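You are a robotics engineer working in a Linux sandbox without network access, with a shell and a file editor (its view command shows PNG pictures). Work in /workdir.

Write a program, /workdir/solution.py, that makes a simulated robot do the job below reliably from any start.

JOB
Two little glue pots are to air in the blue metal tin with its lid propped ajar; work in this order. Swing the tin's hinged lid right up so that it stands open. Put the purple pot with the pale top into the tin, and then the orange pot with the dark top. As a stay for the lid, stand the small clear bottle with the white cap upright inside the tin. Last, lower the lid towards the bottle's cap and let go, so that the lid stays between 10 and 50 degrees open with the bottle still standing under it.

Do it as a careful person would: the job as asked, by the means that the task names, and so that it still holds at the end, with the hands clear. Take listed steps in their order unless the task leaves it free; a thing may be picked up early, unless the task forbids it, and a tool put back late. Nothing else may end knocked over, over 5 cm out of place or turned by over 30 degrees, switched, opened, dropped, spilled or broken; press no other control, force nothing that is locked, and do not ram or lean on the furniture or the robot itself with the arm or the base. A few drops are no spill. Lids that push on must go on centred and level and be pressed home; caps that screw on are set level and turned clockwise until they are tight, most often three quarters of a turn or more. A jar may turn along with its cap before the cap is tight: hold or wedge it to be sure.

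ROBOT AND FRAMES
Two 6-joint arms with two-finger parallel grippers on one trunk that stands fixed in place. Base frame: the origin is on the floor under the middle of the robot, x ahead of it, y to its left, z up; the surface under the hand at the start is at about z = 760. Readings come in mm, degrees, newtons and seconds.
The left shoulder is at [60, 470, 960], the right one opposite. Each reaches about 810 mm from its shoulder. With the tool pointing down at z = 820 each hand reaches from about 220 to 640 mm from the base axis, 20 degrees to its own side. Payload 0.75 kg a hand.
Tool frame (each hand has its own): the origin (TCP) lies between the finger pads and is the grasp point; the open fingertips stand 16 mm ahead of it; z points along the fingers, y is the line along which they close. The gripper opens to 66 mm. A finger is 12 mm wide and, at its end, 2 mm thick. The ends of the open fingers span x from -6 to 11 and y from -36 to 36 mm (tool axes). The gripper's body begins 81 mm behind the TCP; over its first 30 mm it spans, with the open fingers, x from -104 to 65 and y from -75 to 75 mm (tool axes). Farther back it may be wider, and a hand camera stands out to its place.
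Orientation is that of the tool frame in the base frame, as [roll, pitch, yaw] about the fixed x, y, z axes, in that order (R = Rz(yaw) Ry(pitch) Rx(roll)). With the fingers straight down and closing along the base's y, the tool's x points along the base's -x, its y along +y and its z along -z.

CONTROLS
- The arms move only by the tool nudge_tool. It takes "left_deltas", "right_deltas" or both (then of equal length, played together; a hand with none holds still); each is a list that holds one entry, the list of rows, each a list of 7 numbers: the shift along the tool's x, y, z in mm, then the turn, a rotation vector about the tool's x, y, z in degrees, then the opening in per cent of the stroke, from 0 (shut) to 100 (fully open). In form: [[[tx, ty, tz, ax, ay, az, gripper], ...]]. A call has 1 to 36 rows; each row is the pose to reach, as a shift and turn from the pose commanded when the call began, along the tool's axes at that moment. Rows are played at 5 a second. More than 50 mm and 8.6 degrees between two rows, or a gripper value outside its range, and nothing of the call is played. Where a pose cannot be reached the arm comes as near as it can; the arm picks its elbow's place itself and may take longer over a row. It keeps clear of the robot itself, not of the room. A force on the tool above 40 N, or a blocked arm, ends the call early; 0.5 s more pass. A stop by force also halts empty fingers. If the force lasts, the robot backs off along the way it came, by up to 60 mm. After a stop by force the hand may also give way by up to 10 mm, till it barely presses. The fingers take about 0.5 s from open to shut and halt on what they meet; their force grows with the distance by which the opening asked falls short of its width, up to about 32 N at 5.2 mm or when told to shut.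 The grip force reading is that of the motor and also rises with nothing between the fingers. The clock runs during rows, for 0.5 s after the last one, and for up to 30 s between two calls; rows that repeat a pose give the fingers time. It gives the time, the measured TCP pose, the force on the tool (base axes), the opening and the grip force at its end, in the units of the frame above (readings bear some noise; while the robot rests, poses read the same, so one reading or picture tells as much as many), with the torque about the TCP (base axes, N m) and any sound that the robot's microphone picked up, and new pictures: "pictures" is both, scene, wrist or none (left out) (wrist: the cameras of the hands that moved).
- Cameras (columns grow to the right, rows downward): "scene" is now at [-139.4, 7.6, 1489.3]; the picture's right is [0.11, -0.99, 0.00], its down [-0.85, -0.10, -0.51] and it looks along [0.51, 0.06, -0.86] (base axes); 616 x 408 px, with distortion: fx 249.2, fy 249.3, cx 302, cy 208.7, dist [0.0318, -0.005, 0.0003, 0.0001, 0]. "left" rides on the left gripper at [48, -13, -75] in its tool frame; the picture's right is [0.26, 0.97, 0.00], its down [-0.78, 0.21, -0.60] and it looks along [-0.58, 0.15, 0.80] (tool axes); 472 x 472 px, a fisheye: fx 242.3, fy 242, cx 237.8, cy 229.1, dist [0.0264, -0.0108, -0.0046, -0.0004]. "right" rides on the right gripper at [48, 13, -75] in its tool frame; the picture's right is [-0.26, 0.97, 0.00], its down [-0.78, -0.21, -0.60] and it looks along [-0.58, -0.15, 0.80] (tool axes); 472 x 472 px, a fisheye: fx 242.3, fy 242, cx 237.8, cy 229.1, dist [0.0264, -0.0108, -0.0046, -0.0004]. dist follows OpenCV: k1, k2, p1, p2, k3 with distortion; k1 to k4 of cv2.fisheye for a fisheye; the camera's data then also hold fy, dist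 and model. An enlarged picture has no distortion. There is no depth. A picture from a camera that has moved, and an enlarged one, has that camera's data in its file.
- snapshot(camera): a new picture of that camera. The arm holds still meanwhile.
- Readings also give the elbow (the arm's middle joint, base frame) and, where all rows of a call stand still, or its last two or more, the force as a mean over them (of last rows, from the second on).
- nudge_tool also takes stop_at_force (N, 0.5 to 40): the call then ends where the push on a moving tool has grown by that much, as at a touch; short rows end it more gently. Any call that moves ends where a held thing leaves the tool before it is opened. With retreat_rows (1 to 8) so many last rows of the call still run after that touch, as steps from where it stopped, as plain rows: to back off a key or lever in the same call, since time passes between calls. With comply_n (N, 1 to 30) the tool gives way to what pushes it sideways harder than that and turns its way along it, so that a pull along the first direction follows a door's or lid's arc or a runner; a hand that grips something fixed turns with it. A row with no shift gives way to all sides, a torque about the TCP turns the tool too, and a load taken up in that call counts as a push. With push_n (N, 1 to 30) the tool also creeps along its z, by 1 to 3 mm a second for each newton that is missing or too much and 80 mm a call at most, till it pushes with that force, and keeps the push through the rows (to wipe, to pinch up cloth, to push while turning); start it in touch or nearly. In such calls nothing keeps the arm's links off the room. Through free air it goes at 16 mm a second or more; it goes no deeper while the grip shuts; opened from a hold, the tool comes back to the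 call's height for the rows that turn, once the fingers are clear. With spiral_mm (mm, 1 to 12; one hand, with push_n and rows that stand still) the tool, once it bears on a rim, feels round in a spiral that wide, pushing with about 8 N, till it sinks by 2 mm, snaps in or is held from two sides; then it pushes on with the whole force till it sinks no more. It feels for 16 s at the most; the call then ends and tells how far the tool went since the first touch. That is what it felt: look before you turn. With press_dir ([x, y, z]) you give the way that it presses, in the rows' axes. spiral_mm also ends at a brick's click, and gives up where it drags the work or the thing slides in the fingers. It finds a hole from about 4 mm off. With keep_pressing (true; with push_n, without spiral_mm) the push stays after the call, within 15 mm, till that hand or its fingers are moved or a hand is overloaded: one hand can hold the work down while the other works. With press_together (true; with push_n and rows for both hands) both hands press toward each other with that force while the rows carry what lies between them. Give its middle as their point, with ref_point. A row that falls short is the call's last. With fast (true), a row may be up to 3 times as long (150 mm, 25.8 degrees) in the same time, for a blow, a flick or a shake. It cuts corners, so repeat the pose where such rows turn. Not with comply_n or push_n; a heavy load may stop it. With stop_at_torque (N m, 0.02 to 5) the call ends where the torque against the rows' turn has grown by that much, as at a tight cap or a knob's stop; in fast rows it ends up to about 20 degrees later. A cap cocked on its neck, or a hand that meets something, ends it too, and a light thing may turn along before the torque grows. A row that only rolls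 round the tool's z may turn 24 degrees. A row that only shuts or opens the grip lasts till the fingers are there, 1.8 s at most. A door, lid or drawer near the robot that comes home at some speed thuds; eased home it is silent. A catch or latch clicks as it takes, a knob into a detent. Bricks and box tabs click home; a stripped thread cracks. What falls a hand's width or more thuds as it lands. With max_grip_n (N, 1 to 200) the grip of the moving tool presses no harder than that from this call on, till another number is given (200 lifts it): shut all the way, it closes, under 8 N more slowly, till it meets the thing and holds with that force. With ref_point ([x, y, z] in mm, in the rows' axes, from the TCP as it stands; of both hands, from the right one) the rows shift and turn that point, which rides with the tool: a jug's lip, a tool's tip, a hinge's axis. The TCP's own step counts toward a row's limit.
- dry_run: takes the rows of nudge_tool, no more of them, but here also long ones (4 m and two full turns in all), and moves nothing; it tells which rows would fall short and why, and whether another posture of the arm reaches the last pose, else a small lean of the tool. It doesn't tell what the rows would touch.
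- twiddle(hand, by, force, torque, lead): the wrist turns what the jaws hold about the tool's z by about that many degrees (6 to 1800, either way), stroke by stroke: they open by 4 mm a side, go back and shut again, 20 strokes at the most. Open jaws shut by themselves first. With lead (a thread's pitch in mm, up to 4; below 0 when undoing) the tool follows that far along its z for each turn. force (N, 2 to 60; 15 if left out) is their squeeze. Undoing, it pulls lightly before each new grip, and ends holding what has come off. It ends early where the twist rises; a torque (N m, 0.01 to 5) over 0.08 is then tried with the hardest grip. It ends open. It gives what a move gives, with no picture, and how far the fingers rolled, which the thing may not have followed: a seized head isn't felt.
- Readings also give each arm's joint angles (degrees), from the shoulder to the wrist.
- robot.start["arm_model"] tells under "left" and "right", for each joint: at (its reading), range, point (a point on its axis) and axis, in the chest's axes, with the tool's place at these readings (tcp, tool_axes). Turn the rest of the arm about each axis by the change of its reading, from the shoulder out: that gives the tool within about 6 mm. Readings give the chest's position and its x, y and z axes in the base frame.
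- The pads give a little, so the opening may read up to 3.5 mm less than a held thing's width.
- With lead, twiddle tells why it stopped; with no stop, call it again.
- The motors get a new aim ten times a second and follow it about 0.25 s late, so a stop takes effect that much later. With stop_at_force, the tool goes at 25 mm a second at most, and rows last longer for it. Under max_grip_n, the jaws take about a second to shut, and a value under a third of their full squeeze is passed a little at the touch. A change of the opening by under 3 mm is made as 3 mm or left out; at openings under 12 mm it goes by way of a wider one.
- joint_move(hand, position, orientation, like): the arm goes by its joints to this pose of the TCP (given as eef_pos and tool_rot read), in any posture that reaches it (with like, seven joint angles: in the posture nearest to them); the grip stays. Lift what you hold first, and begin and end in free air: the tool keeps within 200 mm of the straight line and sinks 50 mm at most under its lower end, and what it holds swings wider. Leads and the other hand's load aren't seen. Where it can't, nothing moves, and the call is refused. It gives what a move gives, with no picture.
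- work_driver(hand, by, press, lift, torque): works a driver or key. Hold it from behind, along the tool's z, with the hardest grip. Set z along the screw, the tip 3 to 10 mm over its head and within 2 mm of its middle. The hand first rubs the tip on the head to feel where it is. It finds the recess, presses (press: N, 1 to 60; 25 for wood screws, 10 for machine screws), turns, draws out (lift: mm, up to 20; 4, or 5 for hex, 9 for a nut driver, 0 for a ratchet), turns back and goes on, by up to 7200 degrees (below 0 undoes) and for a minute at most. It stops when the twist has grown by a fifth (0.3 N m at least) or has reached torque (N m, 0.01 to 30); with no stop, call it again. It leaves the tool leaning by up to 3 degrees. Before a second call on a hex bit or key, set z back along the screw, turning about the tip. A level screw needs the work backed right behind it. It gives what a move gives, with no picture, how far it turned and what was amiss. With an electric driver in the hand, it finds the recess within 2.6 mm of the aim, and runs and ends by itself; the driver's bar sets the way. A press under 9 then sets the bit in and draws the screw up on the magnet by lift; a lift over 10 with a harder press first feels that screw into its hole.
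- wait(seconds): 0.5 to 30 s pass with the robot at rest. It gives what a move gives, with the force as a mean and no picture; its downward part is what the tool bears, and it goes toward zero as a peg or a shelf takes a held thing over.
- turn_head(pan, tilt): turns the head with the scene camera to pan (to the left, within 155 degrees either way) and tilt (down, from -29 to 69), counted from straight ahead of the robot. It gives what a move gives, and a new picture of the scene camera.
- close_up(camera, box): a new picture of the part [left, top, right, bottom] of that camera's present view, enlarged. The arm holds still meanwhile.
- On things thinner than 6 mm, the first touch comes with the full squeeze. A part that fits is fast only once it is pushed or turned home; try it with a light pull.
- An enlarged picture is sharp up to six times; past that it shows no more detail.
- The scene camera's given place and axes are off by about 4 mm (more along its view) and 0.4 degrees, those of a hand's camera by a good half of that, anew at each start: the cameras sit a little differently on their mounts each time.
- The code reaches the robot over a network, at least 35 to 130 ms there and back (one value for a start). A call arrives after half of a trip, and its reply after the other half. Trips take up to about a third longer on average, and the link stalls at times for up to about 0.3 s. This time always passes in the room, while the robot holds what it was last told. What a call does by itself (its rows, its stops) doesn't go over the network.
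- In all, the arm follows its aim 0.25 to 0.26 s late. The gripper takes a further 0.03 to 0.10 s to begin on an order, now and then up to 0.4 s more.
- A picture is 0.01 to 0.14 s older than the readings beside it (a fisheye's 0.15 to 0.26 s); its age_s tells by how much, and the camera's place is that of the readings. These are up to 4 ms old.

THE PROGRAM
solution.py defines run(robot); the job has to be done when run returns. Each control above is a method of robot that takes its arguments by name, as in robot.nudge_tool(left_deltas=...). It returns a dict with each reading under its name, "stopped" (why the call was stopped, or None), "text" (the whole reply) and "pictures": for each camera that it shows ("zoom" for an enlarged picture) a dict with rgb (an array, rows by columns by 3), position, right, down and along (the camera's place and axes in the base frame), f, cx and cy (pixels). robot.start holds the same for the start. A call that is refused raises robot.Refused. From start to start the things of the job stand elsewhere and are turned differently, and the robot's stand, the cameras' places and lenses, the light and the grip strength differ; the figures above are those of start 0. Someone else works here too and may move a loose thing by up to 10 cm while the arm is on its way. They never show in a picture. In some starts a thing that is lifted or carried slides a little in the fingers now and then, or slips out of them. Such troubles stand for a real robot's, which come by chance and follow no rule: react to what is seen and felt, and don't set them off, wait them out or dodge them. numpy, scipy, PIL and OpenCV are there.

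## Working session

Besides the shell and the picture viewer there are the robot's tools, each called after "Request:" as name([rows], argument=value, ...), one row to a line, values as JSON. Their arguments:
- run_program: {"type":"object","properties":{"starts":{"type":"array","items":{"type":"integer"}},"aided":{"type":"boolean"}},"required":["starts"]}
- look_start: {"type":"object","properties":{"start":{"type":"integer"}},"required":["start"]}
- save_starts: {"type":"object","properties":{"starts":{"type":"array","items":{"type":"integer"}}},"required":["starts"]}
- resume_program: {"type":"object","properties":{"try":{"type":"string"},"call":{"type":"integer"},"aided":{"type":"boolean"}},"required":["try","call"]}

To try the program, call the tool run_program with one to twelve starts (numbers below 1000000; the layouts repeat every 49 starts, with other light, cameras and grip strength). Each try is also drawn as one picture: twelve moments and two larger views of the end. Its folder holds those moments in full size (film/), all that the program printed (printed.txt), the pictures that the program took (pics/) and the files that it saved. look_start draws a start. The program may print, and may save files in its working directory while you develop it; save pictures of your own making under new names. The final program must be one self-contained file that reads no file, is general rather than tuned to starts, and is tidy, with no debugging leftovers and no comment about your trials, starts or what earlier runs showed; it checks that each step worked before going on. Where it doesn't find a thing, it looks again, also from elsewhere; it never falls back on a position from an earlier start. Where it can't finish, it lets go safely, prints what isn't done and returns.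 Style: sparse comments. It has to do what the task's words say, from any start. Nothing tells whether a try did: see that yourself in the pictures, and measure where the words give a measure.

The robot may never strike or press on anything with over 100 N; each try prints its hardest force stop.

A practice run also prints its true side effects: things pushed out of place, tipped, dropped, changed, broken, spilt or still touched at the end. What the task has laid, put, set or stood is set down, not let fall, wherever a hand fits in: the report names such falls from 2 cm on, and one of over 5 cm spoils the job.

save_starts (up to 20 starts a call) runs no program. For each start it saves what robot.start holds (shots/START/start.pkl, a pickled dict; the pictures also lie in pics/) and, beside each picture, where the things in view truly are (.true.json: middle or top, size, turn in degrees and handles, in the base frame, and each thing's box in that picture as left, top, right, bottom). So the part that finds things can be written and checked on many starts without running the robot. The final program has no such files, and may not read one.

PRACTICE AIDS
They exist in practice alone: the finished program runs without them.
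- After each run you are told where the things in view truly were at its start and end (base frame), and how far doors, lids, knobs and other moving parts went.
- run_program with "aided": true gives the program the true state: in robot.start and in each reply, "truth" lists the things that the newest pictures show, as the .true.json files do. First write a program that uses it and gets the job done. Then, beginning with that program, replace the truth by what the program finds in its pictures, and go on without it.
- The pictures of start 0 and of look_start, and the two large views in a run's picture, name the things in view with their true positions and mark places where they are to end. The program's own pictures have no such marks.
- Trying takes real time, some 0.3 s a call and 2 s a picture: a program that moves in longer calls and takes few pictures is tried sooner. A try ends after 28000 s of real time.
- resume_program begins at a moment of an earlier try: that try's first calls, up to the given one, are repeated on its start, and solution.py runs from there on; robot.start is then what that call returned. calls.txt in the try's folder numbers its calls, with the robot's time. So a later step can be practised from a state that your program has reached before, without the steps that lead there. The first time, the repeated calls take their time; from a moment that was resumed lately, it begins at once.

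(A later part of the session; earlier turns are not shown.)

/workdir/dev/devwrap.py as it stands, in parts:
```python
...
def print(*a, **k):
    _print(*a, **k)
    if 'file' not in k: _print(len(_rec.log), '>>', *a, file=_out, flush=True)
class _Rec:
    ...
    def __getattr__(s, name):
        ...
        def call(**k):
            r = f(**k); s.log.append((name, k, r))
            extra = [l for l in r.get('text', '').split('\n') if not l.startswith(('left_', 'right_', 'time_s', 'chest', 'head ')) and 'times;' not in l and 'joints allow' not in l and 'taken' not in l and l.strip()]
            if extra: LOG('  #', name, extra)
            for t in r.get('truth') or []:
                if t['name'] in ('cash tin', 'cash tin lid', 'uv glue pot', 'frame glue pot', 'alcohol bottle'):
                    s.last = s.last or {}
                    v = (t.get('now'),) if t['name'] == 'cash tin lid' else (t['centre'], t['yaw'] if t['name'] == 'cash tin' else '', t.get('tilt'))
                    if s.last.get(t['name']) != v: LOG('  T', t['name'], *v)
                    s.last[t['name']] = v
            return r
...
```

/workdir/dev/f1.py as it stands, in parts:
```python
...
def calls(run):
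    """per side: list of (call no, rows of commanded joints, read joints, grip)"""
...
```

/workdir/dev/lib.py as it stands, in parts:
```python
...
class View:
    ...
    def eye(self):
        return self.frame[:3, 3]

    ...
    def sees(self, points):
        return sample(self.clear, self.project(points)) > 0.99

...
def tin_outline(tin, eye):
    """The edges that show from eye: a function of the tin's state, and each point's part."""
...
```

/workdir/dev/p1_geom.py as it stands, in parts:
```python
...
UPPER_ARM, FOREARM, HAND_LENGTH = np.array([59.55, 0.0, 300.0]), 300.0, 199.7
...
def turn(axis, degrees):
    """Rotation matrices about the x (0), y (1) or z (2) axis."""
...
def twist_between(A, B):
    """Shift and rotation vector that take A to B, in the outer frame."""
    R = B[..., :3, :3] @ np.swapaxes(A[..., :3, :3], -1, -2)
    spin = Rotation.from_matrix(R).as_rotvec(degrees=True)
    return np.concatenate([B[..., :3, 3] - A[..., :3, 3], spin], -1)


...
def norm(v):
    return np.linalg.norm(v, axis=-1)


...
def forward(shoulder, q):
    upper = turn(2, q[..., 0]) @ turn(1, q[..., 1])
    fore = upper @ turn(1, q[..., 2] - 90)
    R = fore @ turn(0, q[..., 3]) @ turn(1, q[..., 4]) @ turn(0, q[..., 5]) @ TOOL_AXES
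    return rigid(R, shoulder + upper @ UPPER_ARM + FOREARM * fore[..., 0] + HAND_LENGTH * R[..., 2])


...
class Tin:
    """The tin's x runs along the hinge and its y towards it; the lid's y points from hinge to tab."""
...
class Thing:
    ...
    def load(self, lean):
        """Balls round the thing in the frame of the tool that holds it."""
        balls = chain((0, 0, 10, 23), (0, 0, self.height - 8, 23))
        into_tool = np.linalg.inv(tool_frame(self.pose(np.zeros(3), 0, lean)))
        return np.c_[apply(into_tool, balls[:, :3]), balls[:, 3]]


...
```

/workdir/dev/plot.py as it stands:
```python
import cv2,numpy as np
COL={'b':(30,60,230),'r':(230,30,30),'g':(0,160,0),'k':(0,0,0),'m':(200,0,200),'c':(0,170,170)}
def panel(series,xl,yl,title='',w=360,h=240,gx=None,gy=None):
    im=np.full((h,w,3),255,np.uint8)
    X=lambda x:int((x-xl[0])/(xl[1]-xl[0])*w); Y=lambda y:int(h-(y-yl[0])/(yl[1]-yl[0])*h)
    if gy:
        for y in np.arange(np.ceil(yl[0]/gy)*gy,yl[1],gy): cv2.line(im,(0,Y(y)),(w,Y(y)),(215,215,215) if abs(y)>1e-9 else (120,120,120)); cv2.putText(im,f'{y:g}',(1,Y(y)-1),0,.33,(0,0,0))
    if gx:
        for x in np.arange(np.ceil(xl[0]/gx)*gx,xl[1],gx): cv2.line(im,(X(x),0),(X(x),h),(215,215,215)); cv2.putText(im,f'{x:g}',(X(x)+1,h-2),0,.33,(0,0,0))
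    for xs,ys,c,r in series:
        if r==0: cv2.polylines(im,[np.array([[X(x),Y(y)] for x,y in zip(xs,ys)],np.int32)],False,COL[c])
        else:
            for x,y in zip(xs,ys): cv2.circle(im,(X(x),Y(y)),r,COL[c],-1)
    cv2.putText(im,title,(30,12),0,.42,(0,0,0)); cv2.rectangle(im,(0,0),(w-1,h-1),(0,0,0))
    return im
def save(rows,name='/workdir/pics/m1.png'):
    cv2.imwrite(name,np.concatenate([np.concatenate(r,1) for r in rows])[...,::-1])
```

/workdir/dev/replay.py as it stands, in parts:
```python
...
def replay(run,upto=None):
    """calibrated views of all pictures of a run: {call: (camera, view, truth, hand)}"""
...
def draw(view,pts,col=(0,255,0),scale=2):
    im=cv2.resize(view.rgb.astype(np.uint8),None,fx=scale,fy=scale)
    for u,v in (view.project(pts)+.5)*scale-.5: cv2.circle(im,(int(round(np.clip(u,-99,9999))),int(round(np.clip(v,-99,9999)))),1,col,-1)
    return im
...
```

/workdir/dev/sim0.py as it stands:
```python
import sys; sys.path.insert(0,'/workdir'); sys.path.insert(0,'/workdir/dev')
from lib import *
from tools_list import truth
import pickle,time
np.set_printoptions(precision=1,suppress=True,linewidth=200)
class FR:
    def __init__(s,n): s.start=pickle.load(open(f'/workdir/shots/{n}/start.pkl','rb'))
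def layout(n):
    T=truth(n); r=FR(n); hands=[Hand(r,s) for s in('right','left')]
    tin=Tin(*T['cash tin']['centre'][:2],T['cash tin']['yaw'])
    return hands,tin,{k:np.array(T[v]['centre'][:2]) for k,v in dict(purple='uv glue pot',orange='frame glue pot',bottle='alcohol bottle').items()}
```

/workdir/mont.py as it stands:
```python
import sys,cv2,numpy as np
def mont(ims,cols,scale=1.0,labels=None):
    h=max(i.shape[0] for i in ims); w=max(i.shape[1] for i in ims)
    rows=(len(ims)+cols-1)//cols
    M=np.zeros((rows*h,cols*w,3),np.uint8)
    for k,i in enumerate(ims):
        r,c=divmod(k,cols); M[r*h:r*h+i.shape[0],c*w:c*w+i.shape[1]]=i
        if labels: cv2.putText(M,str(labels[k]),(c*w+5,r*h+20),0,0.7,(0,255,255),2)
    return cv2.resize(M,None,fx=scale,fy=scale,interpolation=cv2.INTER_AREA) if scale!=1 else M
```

View /workdir/pics/m1.png

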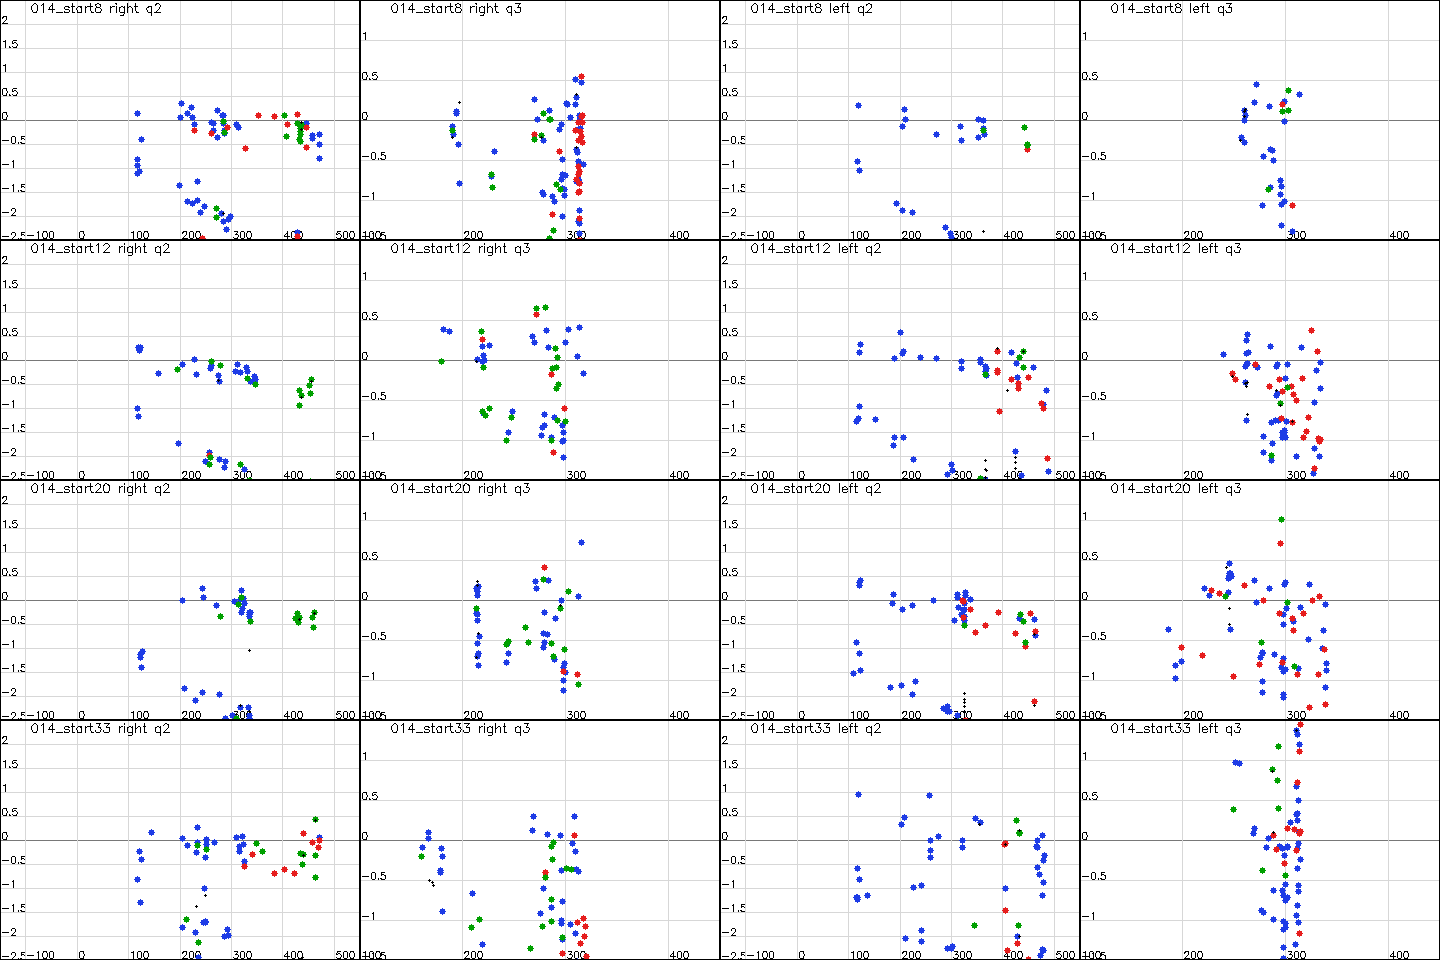

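```bash
cd /workdir/dev; cat > f2.py <<'EOF'
from f1 import *
RUNS=['013_start3']+[f'014_start{s}' for s in (8,12,14,17,20,33)]
def torque_terms(q):
    """d(height)/d(joint) [m/rad] of: elbow, wrist-elbow, hand z axis*0.1, hand x axis*0.1 -> (...,6,4)"""
    def hs(q):
        upper=turn(2,q[...,0])@turn(1,q[...,1]); el=upper@UPPER_ARM
        T=forward(np.zeros(3),q); wr=T[...,:3,3]-HAND_LENGTH*T[...,:3,2]
        return np.stack([el[...,2],(wr-el)[...,2],100*T[...,2,2],100*T[...,2,0]],-1)/1000
    return np.stack([(hs(q+0.01*e)-hs(q))/np.radians(0.01) for e in np.eye(6)],-2)
def dataset(run,side):
    sh,L=calls(run)[side]; D=[];prev=None
    for n,rows,q,g,f in L:
        if rows is None: break
        if prev is not None and len(rows)>1 and not 42<g<60 and np.abs(rows-rows[0]).max()>0:
            r=rows[-8:] if len(rows)>=8 else np.r_[[rows[0]]*(8-len(rows)),rows]
            D.append((n,r,torque_terms(r),q,prev if len(rows)<=8 else rows[-9]))
        prev=q
    return [np.array(x) for x in zip(*D)]
def simulate(D,W,a,b,c):
    n,r,tt,q,prev=D
    tau=tt@W; x=prev.copy()
    for k in range(8):
        F=a+b*np.abs(tau[:,k]); mid=r[:,k]-c*tau[:,k]
        x=np.clip(x,mid-F,mid+F)
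    return x-q
if __name__=='__main__':
    DS={(r,s):dataset(r,s) for r in RUNS for s in ('right','left')}
    pickle.dump(DS,open('/tmp/ds.pkl','wb'))
    def un(p): return np.r_[1,p[:3]],p[3:9],p[9:15],p[15:21]
    f=lambda p:np.concatenate([simulate(D,*un(p)).ravel() for D in DS.values()])
    p0=np.r_[.6,.4,0,[.1,.4,.2,.1,.2,.2],[0,2,2,0,0,0],[0,4,3,0,0,0]]
    fit=least_squares(f,p0,loss='cauchy',f_scale=.15)
    print(*un(fit.x),sep='\n')
    for k,D in DS.items():
        e=simulate(D,*un(fit.x)); print(k,len(e),'mean',np.median(e,0),'mad',1.48*np.median(np.abs(e-np.median(e,0)),0),'p90',np.percentile(np.abs(e),90,axis=0))
    np.save('/tmp/p.npy',fit.x)
EOF
time python f2.py
```

```text
[1.   0.74 0.62 0.04]
[0.14 0.45 0.31 0.1  0.23 0.17]
[-241.57    1.81    0.72    1.73    3.94  280.63]
[ 101.68    3.45    1.79    6.17    2.4  -180.74]
('013_start3', 'right') 47 mean [ 0.04  0.04 -0.02  0.06  0.02 -0.01] mad [0.11 0.17 0.19 0.09 0.16 0.28] p90 [0.2  0.24 0.32 0.24 0.33 0.41]
('013_start3', 'left') 19 mean [ 0.   -0.01  0.02 -0.09  0.03 -0.07] mad [0.07 0.15 0.26 0.13 0.16 0.26] p90 [0.15 0.18 0.39 0.2  0.39 0.31]
('014_start8', 'right') 49 mean [-0.02  0.07 -0.04 -0.   -0.06 -0.02] mad [0.13 0.17 0.29 0.14 0.28 0.27] p90 [0.26 0.31 0.48 0.23 0.41 0.46]
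('014_start8', 'left') 26 mean [ 0.01 -0.09  0.02 -0.    0.04 -0.02] mad [0.17 0.15 0.22 0.1  0.21 0.24] p90 [0.21 0.28 0.47 0.16 0.33 0.34]
('014_start12', 'right') 40 mean [-0.02 -0.09  0.05 -0.07  0.05  0.03] mad [0.11 0.16 0.21 0.19 0.16 0.22] p90 [0.16 0.35 0.35 0.25 0.31 0.41]
('014_start12', 'left') 40 mean [-0.05  0.06 -0.13 -0.04  0.08 -0.08] mad [0.11 0.15 0.2  0.16 0.19 0.23] p90 [0.21 0.39 0.58 0.23 0.4  0.36]
('014_start14', 'right') 15 mean [-0.01  0.05 -0.03  0.04  0.04 -0.13] mad [0.11 0.21 0.16 0.07 0.23 0.27] p90 [0.29 0.43 0.42 0.21 0.31 0.31]
('014_start14', 'left') 9 mean [-0.   -0.02  0.05  0.03 -0.17 -0.11] mad [0.04 0.04 0.18 0.12 0.22 0.22] p90 [0.08 0.17 0.32 0.19 0.32 0.31]
('014_start17', 'right') 13 mean [-0.02  0.    0.04 -0.   -0.1  -0.05] mad [0.08 0.08 0.2  0.13 0.14 0.25] p90 [0.19 0.44 0.51 0.23 0.31 0.27]
('014_start17', 'left') 9 mean [ 0.02 -0.09  0.18 -0.04 -0.12  0.1 ] mad [0.22 0.22 0.25 0.18 0.19 0.23] p90 [0.22 0.29 0.51 0.23 0.33 0.27]
('014_start20', 'right') 37 mean [ 0.   -0.06  0.06 -0.01 -0.12 -0.02] mad [0.15 0.19 0.24 0.16 0.24 0.25] p90 [0.17 0.29 0.48 0.39 0.44 0.42]
('014_start20', 'left') 40 mean [-0.   -0.05  0.12 -0.01 -0.04 -0.02] mad [0.12 0.2  0.24 0.16 0.26 0.24] p90 [0.27 0.25 0.41 0.42 0.33 0.53]
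('014_start33', 'right') 33 mean [ 0.03  0.   -0.25 -0.07  0.06 -0.  ] mad [0.17 0.2  0.33 0.2  0.26 0.29] p90 [0.27 0.42 0.57 0.35 0.46 0.4 ]
('014_start33', 'left') 24 mean [ 0.    0.02 -0.03  0.    0.09 -0.04] mad [0.19 0.23 0.29 0.13 0.28 0.3 ] p90 [0.28 0.46 0.87 0.26 0.44 0.41]
real	0m2.135s
user	0m2.592s
sys	0m0.287s
```

```bash
cd /workdir/dev; cat > f3.py <<'EOF'
from f2 import *
import plot
DS=pickle.load(open('/tmp/ds.pkl','rb')); p=np.load('/tmp/p.npy')
def un(p): return np.r_[1,p[:3]],p[3:9],p[9:15],p[15:21]
W,a,b,c=un(p); b[[0,5]]=0; c[[0,5]]=0
E=[];Q=[];V=[];N=[];M=[]
for k,D in DS.items():
    if '33' in k[0]: continue
    e=simulate(D,W,a,b,c); q=D[3]
    E.append(e);Q.append(q);V.append(D[1][:,-2]-D[1][:,-3]);M.append(D[1][:,-1]-q)
E,Q,V,M=map(np.concatenate,(E,Q,V,M))
d=forward(np.zeros(3),Q+E)[:,:3,3]-forward(np.zeros(3),Q)[:,:3,3]
print('cart',np.percentile(np.abs(d),[50,90,98],axis=0)); print(np.corrcoef(E.T))
plot.save([[plot.panel([(V[:,j],-E[:,j],'b',2)],(-4,4),(-1,1),f'q{j+1} resid vs last step',480,240,1,.25) for j in js] for js in ((0,1,2),(3,4,5))]+
 [[plot.panel([(Q[:,j],-E[:,j],'r',2)],(Q[:,j].min(),Q[:,j].max()),(-1,1),f'q{j+1} resid vs q',480,240,20,.25) for j in js] for js in ((0,1,2),(3,4,5))])
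EOF
python f3.py && echo ok
```

```text
cart [[0.51 0.54 0.71]
 [1.34 1.35 1.75]
 [2.01 1.88 2.53]]
[[ 1.   -0.   -0.04 -0.37 -0.04  0.58]
 [-0.    1.   -0.69  0.08  0.41 -0.  ]
 [-0.04 -0.69  1.   -0.04 -0.72 -0.01]
 [-0.37  0.08 -0.04  1.    0.02 -0.72]
 [-0.04  0.41 -0.72  0.02  1.   -0.01]
 [ 0.58 -0.   -0.01 -0.72 -0.01  1.  ]]
ok
```

```bash
cd /workdir/dev; cat > f4.py <<'EOF'
from f2 import *
DS=pickle.load(open('/tmp/ds.pkl','rb'))
def cart(D,e):
    q=D[3]; t=twist_between(forward(np.zeros(3),q),forward(np.zeros(3),q+e)); return t*[1,1,1,3,3,3]
def un(p): return np.r_[1,p[:2],0],p[2:8],np.r_[0,p[8:12],0],np.r_[0,p[12:16],0]
f=lambda p:np.concatenate([cart(D,simulate(D,*un(p))).ravel() for D in DS.values()])
p=least_squares(f,np.r_[.7,.6,[.1,.4,.2,.1,.2,.2],[2,1,2,3],[3.4,1.8,4,3]],loss='cauchy',f_scale=1).x
print(*un(p),sep='\n'); print(np.percentile(np.abs(f(p).reshape(-1,6)),[50,90,98],axis=0))
W,a,b,c=un(p)
for k,D in DS.items():
    g=lambda x:cart(D,simulate(D,W,a*np.r_[1,x[0],x[1],1,1,1],b*np.r_[1,x[0],x[1],1,1,1],c*np.r_[1,x[2],x[3],1,1,1])).ravel()
    r=least_squares(g,np.ones(4),loss='cauchy',f_scale=1); print(k,len(D[0]),r.x,np.median(g(np.ones(4)).reshape(-1,6),0))
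D=DS[('014_start20','left')]; e=cart(D,simulate(D,W,a,b,c))/[1,1,1,3,3,3]
for n,x in list(zip(D[0],e))[8:34]: print(n,x)
EOF
python f4.py
```

```text
[1.   0.74 0.33 0.  ]
[0.14 0.48 0.3  0.09 0.22 0.2 ]
[0.   1.65 0.61 2.51 1.21 0.  ]
[ 0.    3.53  1.77 13.27  7.85  0.  ]
[[0.53 0.56 0.73 0.29 0.31 0.35]
 [1.44 1.37 1.75 0.67 0.77 0.78]
 [2.23 2.17 2.74 0.94 1.31 1.05]]
('013_start3', 'right') 47 [0.99 0.98 0.98 0.99] [-0.17  0.42 -0.14  0.18  0.13 -0.24]
('013_start3', 'left') 19 [0.97 0.93 0.99 0.94] [-0.15 -0.12 -0.32  0.18  0.1  -0.  ]
('014_start8', 'right') 49 [0.93 1.05 0.92 1.16] [ 0.4   0.   -0.38 -0.02  0.05  0.  ]
('014_start8', 'left') 26 [1.04 0.97 1.06 0.84] [-0.31  0.47  0.37  0.02  0.01  0.24]
('014_start12', 'right') 40 [0.95 1.12 1.04 0.86] [ 0.06 -0.32  0.46 -0.12 -0.12 -0.03]
('014_start12', 'left') 40 [1.08 1.02 1.   1.1 ] [-0.11 -0.45  0.06  0.05  0.28 -0.03]
('014_start14', 'right') 15 [0.92 1.05 0.99 0.93] [-0.32  0.16 -0.44  0.04  0.26  0.13]
('014_start14', 'left') 9 [1.09 1.08 0.96 1.09] [ 0.34 -0.34 -0.11 -0.36 -0.21  0.41]
('014_start17', 'right') 13 [0.96 1.13 0.99 1.01] [-0.15  0.06  0.16 -0.15  0.06  0.15]
('014_start17', 'left') 9 [1.04 0.74 1.05 0.74] [-0.37  0.03 -0.66 -0.24  0.01 -0.11]
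('014_start20', 'right') 37 [1.08 0.74 1.07 0.92] [-0.32 -0.12  0.15  0.06 -0.04  0.07]
('014_start20', 'left') 40 [1.11 1.08 1.02 0.97] [-0.16  0.13  0.04 -0.07  0.03  0.09]
('014_start33', 'right') 33 [0.94 1.15 0.98 1.33] [ 0.54  0.43  0.92 -0.02 -0.53  0.24]
('014_start33', 'left') 24 [1.   0.9  1.01 0.93] [ 0.02 -0.17  0.05  0.03  0.22  0.19]
37 [ 0.68  1.05 -0.54 -0.12 -0.2   0.2 ]
45 [-2.18 -1.39 -1.48  0.05  0.06  0.05]
46 [-0.37  0.42  0.73 -0.11  0.17 -0.18]
48 [ 0.42 -0.35 -0.66  0.04 -0.26  0.12]
51 [ 0.15 -0.02 -1.38 -0.09  0.16  0.16]
63 [ 0.74  0.13  2.79 -0.08  0.11 -0.22]
64 [-0.3   0.13  0.29 -0.16 -0.15  0.15]
65 [ 0.39 -0.78 -0.44  0.06  0.24  0.05]
139 [-2.06  0.26 -3.12  0.2   0.44 -0.33]
140 [-0.24 -0.81 -1.95 -0.02  0.01 -0.07]
142 [-1.39  0.29 -0.96 -0.18  0.33 -0.11]
148 [-1.52 -0.08 -0.35 -0.05 -0.07 -0.18]
149 [ 0.11  0.39  0.39 -0.02 -0.15  0.16]
150 [ 0.05  0.29  0.57 -0.13 -0.29  0.1 ]
151 [-0.   -0.65 -2.58 -0.06 -0.16  0.08]
155 [-0.64  1.18  0.75  0.08  0.15 -0.11]
156 [ 1.21 -0.71 -0.97 -0.08  0.01 -0.1 ]
158 [ 0.04  1.3  -1.86  0.27 -0.1   0.29]
164 [-0.78  0.98  0.45 -0.02  0.01  0.13]
166 [-0.37  0.36  0.84 -0.28 -0.03  0.02]
167 [ 1.38  0.74 -1.08  0.03 -0.03 -0.05]
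169 [0.84 0.76 0.5  0.01 0.05 0.06]
170 [-1.46  1.34 -0.35 -0.1   0.11 -0.02]
175 [ 0.63 -0.44 -0.08  0.07 -0.05 -0.1 ]
176 [ 0.15  0.87  1.13 -0.17  0.13  0.19]
179 [-1.83 -1.45 -1.19  0.05 -0.11 -0.16]
```

```bash
cd /workdir/dev; cat replay.py; cut -c1-200 ../runs/014_start17/log.txt | head -90
```

```text
from sim0 import *
from PIL import Image
from mont import mont
def replay(run,upto=None):
    """calibrated views of all pictures of a run: {call: (camera, view, truth, hand)}"""
    st,log=pickle.load(open(f'/workdir/runs/{run}/log.pkl','rb'))
    class R: start=st
    hands={s:Hand(R,s) for s in('right','left')}; head=Head(R); T={}; out={}
    tiles=[r['pictures']['zoom'] for n,k,r in log if n=='close_up'][:4]
    bench=BenchMap([View(t) for t in tiles]); pics={'right':[],'left':[]}; cal=False
    for i,(n,k,r) in enumerate(log[:upto],1):
        T=dict(T)
        for t in r.get('truth') or []: T[t['name']]=t
        if 'right_tool_rot' in r: last=r
        for cam,p in (r.get('pictures') or {}).items():
            cam=k.get('camera',cam)
            if cam in hands:
                h=hands[cam]; h.reading=last; h.sight(p,bench); pics[cam].append(p)
                if len(pics[cam])==6: h.find_fingertips(pics[cam])
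                if len(pics['left'])==6 and not cal:
                    cal=True; calibrate_scene(head,list(hands.values()),bench); bench=BenchMap([head.view(t) for t in tiles])
                if cal: out[i]=(cam,h.view(p),T,copy(h))
            elif cal: out[i]=(cam,head.view(p),T,None)
    return out
def draw(view,pts,col=(0,255,0),scale=2):
    im=cv2.resize(view.rgb.astype(np.uint8),None,fx=scale,fy=scale)
    for u,v in (view.project(pts)+.5)*scale-.5: cv2.circle(im,(int(round(np.clip(u,-99,9999))),int(round(np.clip(v,-99,9999)))),1,col,-1)
    return im
def crop(im,view,c,half,scale=2):
    u,v=((view.project(c))*scale).astype(int); im=np.pad(im,((half,half),(half,half),(0,0)))
    u=np.clip(u,0,im.shape[1]-2*half); v=np.clip(v,0,im.shape[0]-2*half)
    return im[v:v+2*half,u:u+2*half]
def save(ims,cols,labels=None,scale=1): Image.fromarray(mont(ims,cols,scale,labels)).save('/workdir/pics/m1.png')
1   T cash tin lid -0.00
1   T uv glue pot [436.0, -333.0, 769.0]  0
1   T cash tin [427.0, -60.0, 795.0] 56.00 0
1   T frame glue pot [303.0, -276.0, 769.0]  0
1   T alcohol bottle [404.0, 141.0, 808.0]  0
39 scene tin Tin(427.3,-61.1,55.5,-0.0) all=0.77 body=0.52 label=1.00 lid=0.89 tab=0.33
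40 spot purple pot 0.96 [ 434.4 -333.6  760. ] False
41 spot orange pot 0.99 [ 301.6 -276.6  760. ] False
42 spot bottle 0.99 [403.9 138.4 760. ] False
42 >> Next: open the lid
42 swing right 1 -4.00 [12. 12.  8.  8.  4.  0.  0.  0.  0.  0.  0.  0.  4.  8. 12. 16. 20. 24. 28. 32. 36. 40.] 1.95
45 wrist tin Tin(424.5,-61.7,55.6,-0.0) all=0.56 body=1.00 label=0.28 lid=0.26 tab=1.00
49 wrist tin Tin(423.7,-62.3,55.5,-0.0) all=0.64 body=1.00 label=0.44 lid=0.41 tab=0.93
50 at tab [-0.8  2.1  0.7]
51   T cash tin [426.0, -61.0, 795.0] 55.00 0
52   T cash tin lid 11.50
52   T cash tin [426.0, -62.0, 795.0] 55.00 0
52 lid 12.43 [0.5 2.7 1.9] 49.90
53   # nudge_tool ['heard: thud', 'stopped in row 7 (right hand): the held thing left the tool; the commanded pose is now the measured one']
53   T cash tin lid -0.00
53   T cash tin [429.0, -59.0, 795.0] 56.00 0
53 >> Trouble: the right hand was stopped: stopped in row 7 (right hand): the held thing left the tool; the commanded pose is now the measured one
59 scene tin Tin(429.0,-60.4,55.5,-0.0) all=0.81 body=0.44 label=1.00 lid=0.97 tab=0.33
60 spot purple pot 0.98 [ 434.4 -333.7  760. ] False
61 spot orange pot 1.00 [ 301.7 -276.6  760. ] False
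62 spot bottle 0.99 [404.  139.6 760. ] False
62 >> Next: open the lid
62 swing right 1 -4.00 [12. 12.  8.  8.  4.  0. -4. -4. -4. -4. -4. -4.  0.  4.  8. 12. 16. 20. 28. 32. 36. 40.] 2.02
65 wrist tin Tin(426.5,-60.9,55.5,-0.0) all=0.54 body=1.00 label=0.25 lid=0.26 tab=0.97
71 wrist tin Tin(425.5,-61.2,55.5,-0.0) all=0.49 body=1.00 label=0.22 lid=0.21 tab=0.83
71 >> Trouble: the tin is not where it was
75 scene tin Tin(429.1,-60.3,55.5,-0.0) all=0.80 body=0.44 label=1.00 lid=0.95 tab=0.33
76 spot purple pot 0.98 [ 434.4 -333.6  760. ] False
77 spot orange pot 1.00 [ 301.7 -276.6  760. ] False
78 spot bottle 1.00 [404.  139.6 760. ] False
78 >> Next: open the lid
78 swing right 1 -4.00 [12. 12.  8.  8.  4.  0. -4. -4. -4. -4. -4. -4.  0.  4.  8. 12. 16. 20. 28. 32. 36. 40.] 2.03
81 wrist tin Tin(426.1,-61.8,55.5,-0.0) all=0.57 body=1.00 label=0.25 lid=0.36 tab=0.97
85 wrist tin Tin(425.1,-61.4,55.4,-0.0) all=0.56 body=1.00 label=0.31 lid=0.26 tab=0.93
86 at tab [-1.  -0.2 -2.1]
88   T cash tin lid 11.80
88   T cash tin [429.0, -60.0, 795.0] 55.00 0
88 lid 12.43 [-0.1  1.   0.8] 49.70
89   T cash tin lid 24.40
89   T cash tin [430.0, -60.0, 795.0] 55.00 0
89 lid 24.87 [-0.9  0.5 -0.1] 49.90
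90   T cash tin lid 37.50
90   T cash tin [429.0, -60.0, 795.0] 54.00 0
90 lid 37.31 [ 0.8  0.9 -1.9] 49.70
91   T cash tin lid 49.20
91   T cash tin [428.0, -60.0, 795.0] 54.00 0
91 lid 49.74 [-0.7  1.8 -0.3] 49.70
92   T cash tin lid 63.90
92   T cash tin [429.0, -60.0, 795.0] 54.00 0
92 lid 62.18 [ 2.  -1.6 -4.7] 49.90
93   T cash tin lid 75.00
93 lid 74.62 [-2.9  0.5 -2.1] 49.90
94   T cash tin lid 88.20
94   T cash tin [428.0, -60.0, 795.0] 54.00 0
94 lid 87.06 [ 1.8 -2.9 -4.1] 49.90
95   # nudge_tool ['stopped in row 4 (right hand): the held thing left the tool; the commanded pose is now the measured one']
95   T cash tin lid 105.00
95   T cash tin [427.0, -59.0, 795.0] 54.00 0
95 >> Trouble: the right hand was stopped: stopped in row 4 (right hand): the held thing left the tool; the commanded pose is now the measured one
102 scene tin Tin(423.4,-57.0,54.1,-0.0) all=0.58 body=0.59 label=0.53 lid=0.74 tab=0.03
103 scene tin Tin(425.0,-60.9,53.7,105.0) all=0.78 body=0.56 label=1.00 lid=0.87 tab=0.93
104 spot purple pot 0.98 [ 434.4 -333.7  760. ] False
105 spot orange pot 1.00 [ 301.7 -276.6  760. ] False
106 spot bottle 1.00 [404.  139.7 760. ] False
106 >> Next: put the purple pot into the tin
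106 carry purple pot right 3.18 [[ 437.2 -332.   838.    30.     0.     0. ] [ 437.2 -332.   780.5   30.     0.     0. ]] [414.9 -79.  784.5   0.    0.    0. ] 4 886.49
107   T uv glue pot [465.0, -322.0, 769.0]  0
108   T uv glue pot [474.0, -319.0, 769.0]  0
108 spot purple pot 0.99 [ 434.5 -333.7  760. ] False
109   T uv glue pot [525.0, -299.0, 769.0]  0
114 >> Trouble: the purple pot is not where it should be
117 scene tin Tin(426.1,-59.9,54.1,105.0) all=0.81 body=0.58 label=1.00 lid=0.91 tab=0.93
118 spot purple pot 0.92 [ 523.8 -299.9  760. ] False
119 spot orange pot 1.00 [ 301.7 -276.6  760. ] False
120 spot bottle 1.00 [404.  139.7 760. ] False
120 >> Next: put the purple pot into the tin
120 >> Trouble: no hand can get the purple pot into the tin
121 scene tin Tin(426.1,-60.1,54.0,105.0) all=0.77 body=0.39 label=1.00 lid=0.96 tab=0.93
122 spot purple pot 0.96 [ 523.7 -299.9  760. ] False
123 spot orange pot 1.00 [ 301.7 -276.6  760. ] False
124 spot bottle 1.00 [404.  139.7 760. ] False
124 >> Next: put the purple pot into the tin
124 >> Trouble: no hand can get the purple pot into the tin
125 scene tin Tin(426.1,-60.1,54.0,105.0) all=0.80 body=0.47 label=1.00 lid=0.96 tab=0.97
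126 spot purple pot 0.98 [ 523.7 -299.9  760. ] False
```

```bash
cd /workdir/dev; cat > v1.py <<'EOF'
from replay import *
# v1.py run:call:x,y,yaw,angle ...
ims=[];lab=[];cache={}
for a in sys.argv[1:]:
    run,c,t=a.split(':'); c=int(c)
    if run not in cache: cache[run]=replay(run,max(int(b.split(':')[1]) for b in sys.argv[1:] if b.startswith(run+':')))
    cam,v,T,h=cache[run][c]; tin=Tin(*map(float,t.split(',')))
    o,names=tin_outline(tin,v.eye); pts=o(tin)[0]
    im=draw(v,pts[v.sees(pts)],scale=1.5 if h else 1.15); ims.append(im); lab.append(f'{run} {c}')
H=max(i.shape[0] for i in ims); W=max(i.shape[1] for i in ims)
save([np.pad(i,((0,H-i.shape[0]),(0,W-i.shape[1]),(0,0))) for i in ims],2,lab)
EOF
python v1.py 014_start17:45:424.5,-61.7,55.6,0 014_start17:49:423.7,-62.3,55.5,0 014_start12:179:441.5,-35.2,174.1,105 014_start12:181:441.1,-41.7,173.4,105 && echo ok
```

```text
ok
```

View /workdir/pics/m1.png

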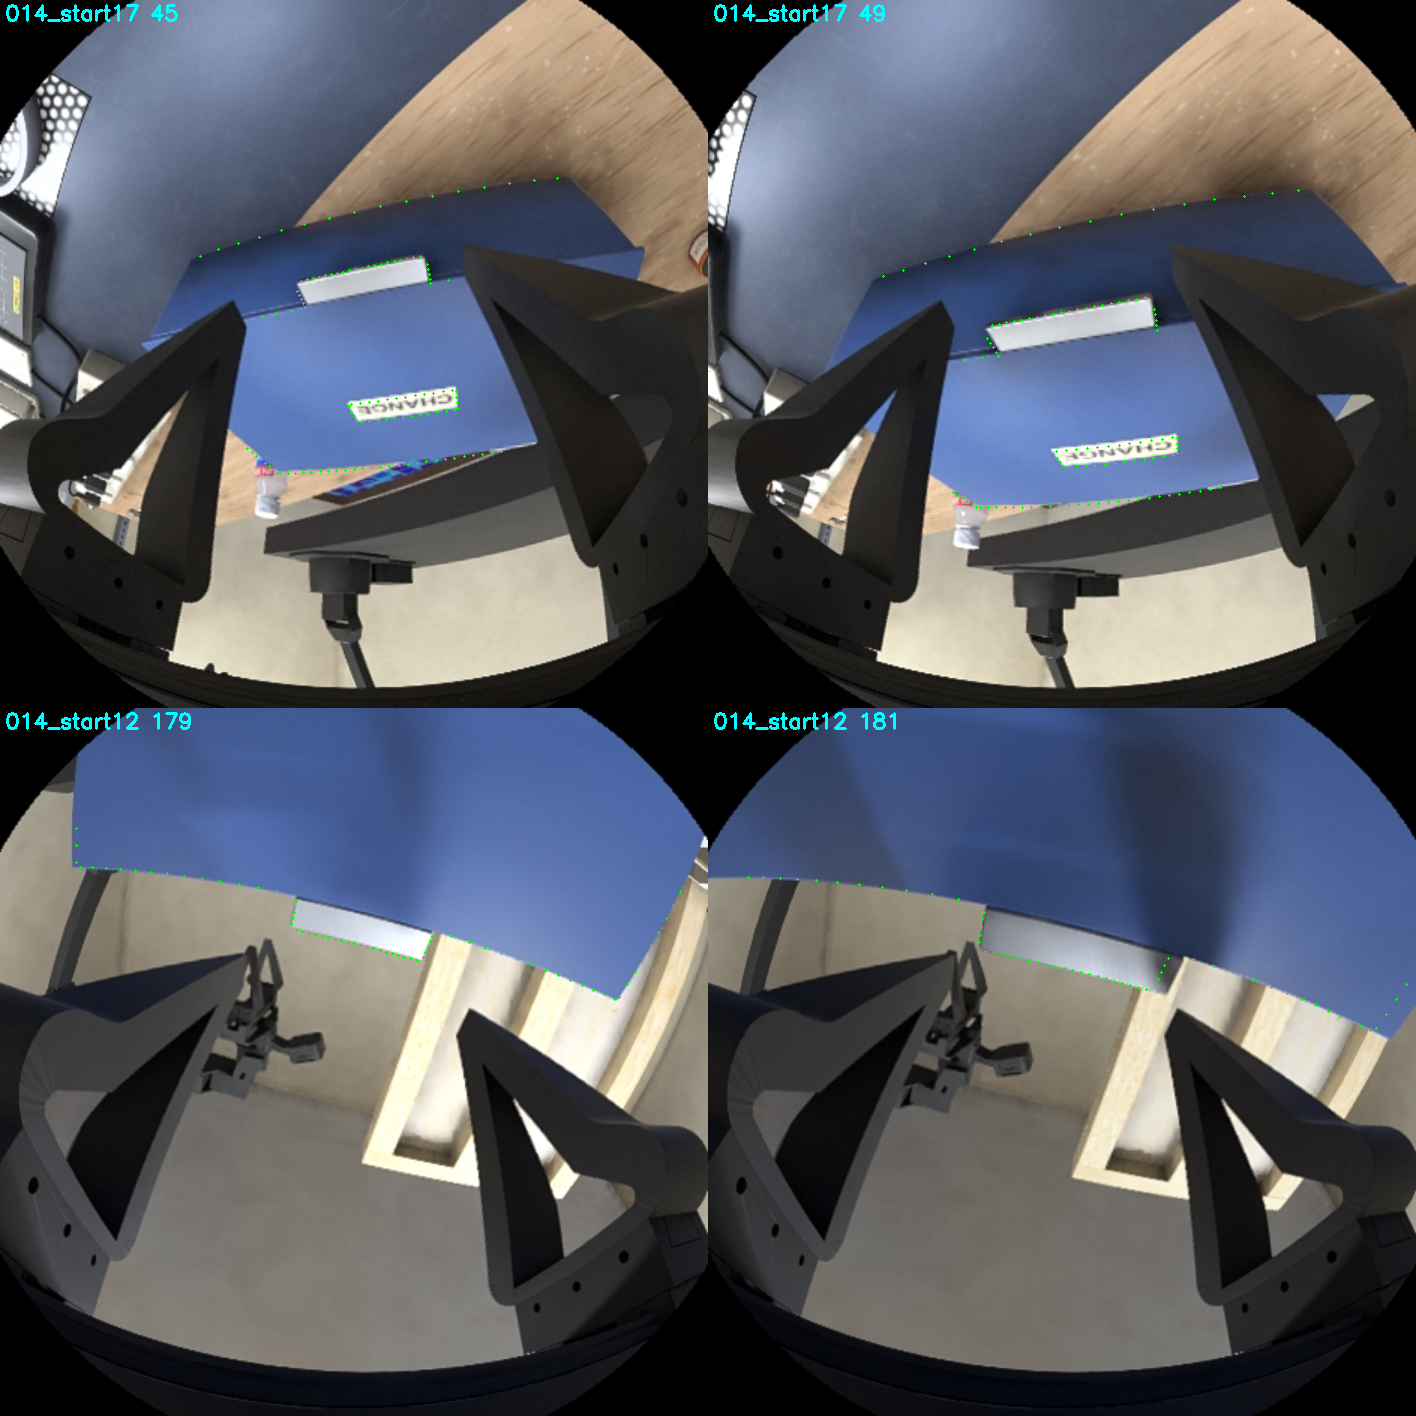

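```bash
cd /workdir/runs; cut -c1-230 014_start12/log.txt | awk '$1>=97 && $1<=131' | grep -v "scene tin"; echo; cut -c1-200 014_start33/log.txt | awk '$1>=42 && $1<=125' | grep -v -E "spot|scene tin"| sed 's/   T cash tin/ T/' | head -70
```

```text
99 spot orange pot 0.92 [ 430.4 -217.6  760. ] False
100 spot bottle 1.00 [391.9 112.  760. ] False
100 >> Next: put the orange pot into the tin
100 carry orange pot right 15.84 [[ 431.8 -222.9  836.8  -75.   -15.     0. ] [ 431.8 -222.9  779.3  -75.   -15.     0. ]] [ 357.8 -298.7  779.3  -60.   -15.     0. ] 2 836.84
103 spot orange pot 1.00 [ 430.6 -217.6  760. ] False
105 spot orange pot 1.00 [ 430.6 -217.8  760. ] False
106 at thing [ 0.2 -0.1  1.1]
107 width 32.70
108   T frame glue pot [432.0, -219.0, 825.0]  0
109   T frame glue pot [357.0, -294.0, 832.0]  0
110 wrist tin Tin(443.1,-33.9,173.7,105.0) 
110 >> Trouble: the tin is not where it was
111   T frame glue pot [353.0, -291.0, 769.0]  0
115 spot orange pot 0.99 [ 352.5 -290.5  760. ] False
116 spot bottle 1.00 [391.9 112.  760. ] False
116 >> Next: put the orange pot into the tin
116 carry orange pot right 8.14 [[ 351.3 -289.3  838.4  135.    10.     0. ] [ 351.3 -289.3  780.9  135.    10.     0. ]] [352.  -24.  784.9 180.   10.    0. ] 6 895.27
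119 spot orange pot 0.99 [ 352.8 -290.9  760. ] False
121 spot orange pot 0.99 [ 353.  -290.9  760. ] False
122 at thing [0.5 0.1 0.5]
123   T frame glue pot [352.0, -292.0, 769.0]  0
123 width 32.30
124   T frame glue pot [352.0, -292.0, 827.0]  0
125   T frame glue pot [211.0, -141.0, 829.0]  0
126   T frame glue pot [356.0, -23.0, 863.0]  1
127 wrist tin Tin(443.2,-34.6,174.1,105.0) all=0.83 body=0.81 lid=0.89
128   T frame glue pot [356.0, -26.0, 811.0]  0
129   T frame glue pot [357.0, -27.0, 773.0]  0
129 at floor [-0.6  1.2  1.2] 32.30

43 >> Next: open the lid
43 swing left -1 -4.00 [-32. -32. -32. -32. -32. -36. -36. -36. -36. -36. -40. -40. -40. -44. -44. -48. -52. -56. -60. -64. -68. -72.] 3.18
46 wrist tin Tin(443.7,5.0,103.5,-0.0) all=1.00 lid=1.00 tab=1.00
52 wrist tin Tin(442.2,5.0,103.6,-0.0) all=0.91 lid=0.96 tab=0.87
53 at tab [-2.2 -2.9  4.1]
53 >> Trouble: the fingers did not get to the tab
60 >> Next: open the lid
60 swing left -1 -4.00 [-32. -32. -32. -32. -32. -36. -36. -36. -36. -36. -40. -40. -40. -44. -44. -48. -52. -56. -60. -64. -68. -72.] 3.18
63 wrist tin Tin(445.4,4.3,103.7,-0.0) all=0.47 lid=0.71 tab=0.27
63 >> Trouble: the tin is not where it was
69 >> Next: open the lid
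69 swing left -1 -4.00 [-32. -32. -32. -32. -32. -36. -36. -36. -36. -36. -40. -40. -40. -44. -44. -48. -52. -56. -60. -64. -68. -72.] 3.18
72 wrist tin Tin(443.3,4.5,103.6,-0.0) all=0.99 lid=0.97 tab=1.00
78 wrist tin Tin(446.0,3.9,103.9,-0.0) all=0.96 lid=0.93 tab=1.00
79 at tab [ 0.2 -1.6  4.2]
80 T lid 0.10
81 T lid 11.30
81 T [441.0, 4.0, 795.0] 104.00 0
81 lid 12.41 [ 0.1 -1.6  7.7] 49.80
82   # nudge_tool ['stops so far: 1, the hardest at 40 N', 'stopped in row 6 (left hand): the force on the tool passed its limit at 40 N (the readings are from after the stop); the commanded pose is n
82 T lid 23.60
82 T [443.0, 3.0, 795.0] 103.00 0
82 >> Trouble: the left hand was stopped: stopped in row 6 (left hand): the force on the tool passed its limit at 40 N (the readings are from after the stop); the commanded pose is now the measured on
83   # nudge_tool ['heard: thud', 'stops so far: 1, the hardest at 40 N']
83 T lid -0.00
84   # nudge_tool ['stops so far: 1, the hardest at 40 N']
85   # nudge_tool ['stops so far: 1, the hardest at 40 N']
86   # nudge_tool ['stops so far: 1, the hardest at 40 N']
90 >> Next: open the lid
90 swing left -1 -4.00 [-32. -32. -32. -32. -32. -36. -36. -36. -36. -36. -40. -40. -40. -44. -44. -48. -52. -56. -60. -64. -68. -72.] 3.22
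91   # nudge_tool ['stops so far: 1, the hardest at 40 N']
92   # nudge_tool ['stops so far: 1, the hardest at 40 N']
93 wrist tin Tin(444.5,3.9,103.4,-0.0) all=0.61 lid=0.94 tab=0.33
94   # nudge_tool ['stops so far: 1, the hardest at 40 N']
95   # nudge_tool ['stops so far: 1, the hardest at 40 N']
96   # nudge_tool ['stops so far: 1, the hardest at 40 N']
97   # nudge_tool ['stops so far: 1, the hardest at 40 N']
98   # nudge_tool ['stops so far: 1, the hardest at 40 N']
99 wrist tin Tin(442.1,4.7,102.4,-0.0) all=1.00 lid=1.00 tab=1.00
100   # nudge_tool ['stops so far: 1, the hardest at 40 N']
100 at tab [-0.3 -0.6  0.1]
101   # nudge_tool ['stops so far: 1, the hardest at 40 N']
101 T lid 0.10
101 T [443.0, 2.0, 795.0] 103.00 0
102   # nudge_tool ['stops so far: 1, the hardest at 40 N']
102 T lid 12.10
102 T [442.0, 3.0, 795.0] 103.00 0
102 lid 12.40 [-0.5 -0.7  1.3] 49.80
103   # nudge_tool ['stops so far: 1, the hardest at 40 N']
103 T lid 24.10
103 T [441.0, 4.0, 795.0] 103.00 0
103 lid 24.84 [-0.4 -1.6  2.3] 49.80
104   # nudge_tool ['stops so far: 1, the hardest at 40 N']
104 T lid 37.20
104 T [441.0, 3.0, 795.0] 103.00 0
104 lid 37.29 [ 0.5 -0.5  1. ] 49.70
105   # nudge_tool ['stops so far: 1, the hardest at 40 N']
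105 T lid 49.30
105 T [441.0, 2.0, 795.0] 103.00 0
105 lid 49.73 [-1.2  0.5  1.8] 49.80
106   # nudge_tool ['stops so far: 1, the hardest at 40 N']
106 T lid 62.70
106 T [440.0, 4.0, 795.0] 103.00 0
106 lid 62.17 [ 1.3 -0.4  0.3] 49.70
107   # nudge_tool ['stops so far: 1, the hardest at 40 N']
107 T lid 76.00
107 lid 74.61 [ 3.5  0.8 -0.4] 49.80
108   # nudge_tool ['stops so far: 1, the hardest at 40 N']
108 T lid 86.90
108 T [440.0, 5.0, 795.0] 104.00 0
```

```bash
cd /workdir/dev; sed -i "s/and 'times;' not in l/and 'stops so far' not in l and 'times;' not in l/" devwrap.py; cat > f5.py <<'EOF'
from f1 import *
import plot
P=[]
for run in [f'014_start{s}' for s in (8,12,14,17,20,33)]:
    for side,(sh,L) in calls(run).items():
        for n,rows,q,g,f in L:
            if rows is None: 
                print(run,side,n,'STOP',q); continue
            T=forward(sh,q); span=norm(T[:3,3]-HAND_LENGTH*T[:3,2]-sh)
            P.append((span,norm(np.array(f)),g,q[4]))
            if run.endswith('33') and (76<n<84 or n>195): print(n,side,q,round(span),f,g)
P=np.array(P); m=(P[:,2]>45)&(P[:,2]<55)
plot.save([[plot.panel([(P[~m,0],P[~m,1],'b',2),(P[m,0],P[m,1],'r',2)],(250,620),(0,50),'force vs span',700,400,50,10),plot.panel([(P[~m,3],P[~m,1],'b',2),(P[m,3],P[m,1],'r',2)],(0,125),(0,50),'force vs q5',700,400,20,10)]])
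EOF
python f5.py; tail -32 ../runs/014_start33/log.txt | grep -v "stops so far: [0-9], the hardest at 40 N'\]" | cut -c1-200
```

```text
014_start17 right 53 STOP [  39.44   41.38   52.52    4.29   80.69 -102.59]
014_start17 right 95 STOP [ 46.    39.06  43.76  36.14  95.64 -90.23]
197 right [ 72.6   16.    84.29 -33.72  65.88  70.73] 487 [0.1, 2.3, 6.0] 65.9
198 right [ 72.61  16.11  84.52 -34.22  65.46  70.96] 486 [0.2, 8.2, 9.2] 49.8
199 right [ 69.35  19.15  78.84 -32.57  65.95  65.79] 503 [-8.8, -18.6, -5.2] 49.8
200 right [ 65.78  22.9   72.79 -30.36  66.04  61.09] 521 [-10.3, -19.5, -7.8] 49.8
201 right [ 62.62  28.06  65.94 -29.56  65.76  57.41] 538 [-13.1, -22.4, -8.7] 49.8
202 right [ 60.29  32.63  60.27 -28.41  65.61  54.45] 551 [-14.0, -21.7, -6.6] 49.8
203 right [ 57.96  38.13  53.96 -27.05  65.32  51.87] 564 [-17.4, -24.2, -6.5] 49.7
204 right [ 56.26  42.65  50.07 -26.93  63.17  50.53] 571 [-18.0, -22.6, -5.0] 49.8
205 right [ 54.66  48.86  43.84 -26.09  63.19  48.74] 581 [-18.6, -24.6, -2.4] 49.8
206 right [ 53.59  53.56  40.75 -25.79  61.21  48.5 ] 586 [-19.4, -24.9, -2.3] 49.8
207 right [ 53.56  54.53  39.45 -26.26  61.29  48.83] 588 [-20.9, -24.8, 1.1] 49.8
208 right [ 53.54  54.48  39.55 -26.06  61.2   48.82] 587 [0.2, 1.3, -1.4] 65.8
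014_start33 right 209 STOP [ 53.01  54.42  37.67 -25.12  63.66  47.52]
210 right [ 37.99   0.86  99.78 -10.26  65.66  34.9 ] 434 [11.9, 10.3, 1.9] 65.8
211 right [ -8.87 -21.82 104.93   1.56  98.65  -8.74] 414 [0.3, 1.3, -9.8] 65.8
77 left [-49.81  60.31  36.86  26.96  65.88 -68.58] 591 [-16.3, 20.1, -1.5] 65.9
79 left [-50.48  60.19  38.68  27.77  65.87 -70.73] 589 [25.7, -29.6, -4.1] 65.9
80 left [-50.58  59.93  39.14  28.1   65.5  -71.11] 588 [4.5, -5.6, -0.3] 49.7
81 left [-50.83  57.53  36.97  26.86  69.81 -68.59] 591 [0.6, 0.0, -10.2] 49.8
014_start33 left 82 STOP [-52.11  53.85  37.53  27.8   71.97 -68.79]
83 left [-52.15  53.98  37.77  27.59  71.81 -68.86] 590 [6.7, -9.7, 1.4] 65.8
204   T uv glue pot [448.0, -61.0, 773.0]  0
204   T cash tin [434.0, 4.0, 795.0] 104.00 0
204   T frame glue pot [453.0, -12.0, 773.0]  0
204 lid 42.42 [ 1.7 -0.  -1.2] 49.80
205   T cash tin lid 30.80
205   T uv glue pot [447.0, -62.0, 773.0]  0
205   T cash tin [434.0, 3.0, 795.0] 103.00 0
205   T frame glue pot [453.0, -13.0, 773.0]  0
205   T alcohol bottle [438.0, 68.0, 812.0]  0
205 lid 32.00 [-0.4  0.4  1.2] 49.80
206   T cash tin lid 19.80
206 lid 21.57 [-0.5  0.5  2.2] 49.80
207   T cash tin lid 19.20
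207   T uv glue pot [450.0, -61.0, 773.0]  0
207   T cash tin [436.0, 4.0, 795.0] 103.00 0
207   T frame glue pot [456.0, -12.0, 773.0]  0
207   T alcohol bottle [440.0, 70.0, 812.0]  0
207 lid 18.57 [-0.3 -0.1 -4.8] 49.80
208   T cash tin lid 19.10
209   # nudge_tool ['stops so far: 2, the hardest at 40 N', 'stopped in row 6 (right hand): the force on the tool passed its limit at 40 N (the readings are from after the stop); the commanded pose is
209 >> Trouble: the right hand was stopped: stopped in row 6 (right hand): the force on the tool passed its limit at 40 N (the readings are from after the stop); the commanded pose is now the measured
210   T uv glue pot [443.0, -66.0, 773.0]  0
210   T cash tin [432.0, -1.0, 795.0] 101.00 0
210   T frame glue pot [450.0, -17.0, 773.0]  0
210   T alcohol bottle [438.0, 65.0, 812.0]  0
211 >> Not done: []
```

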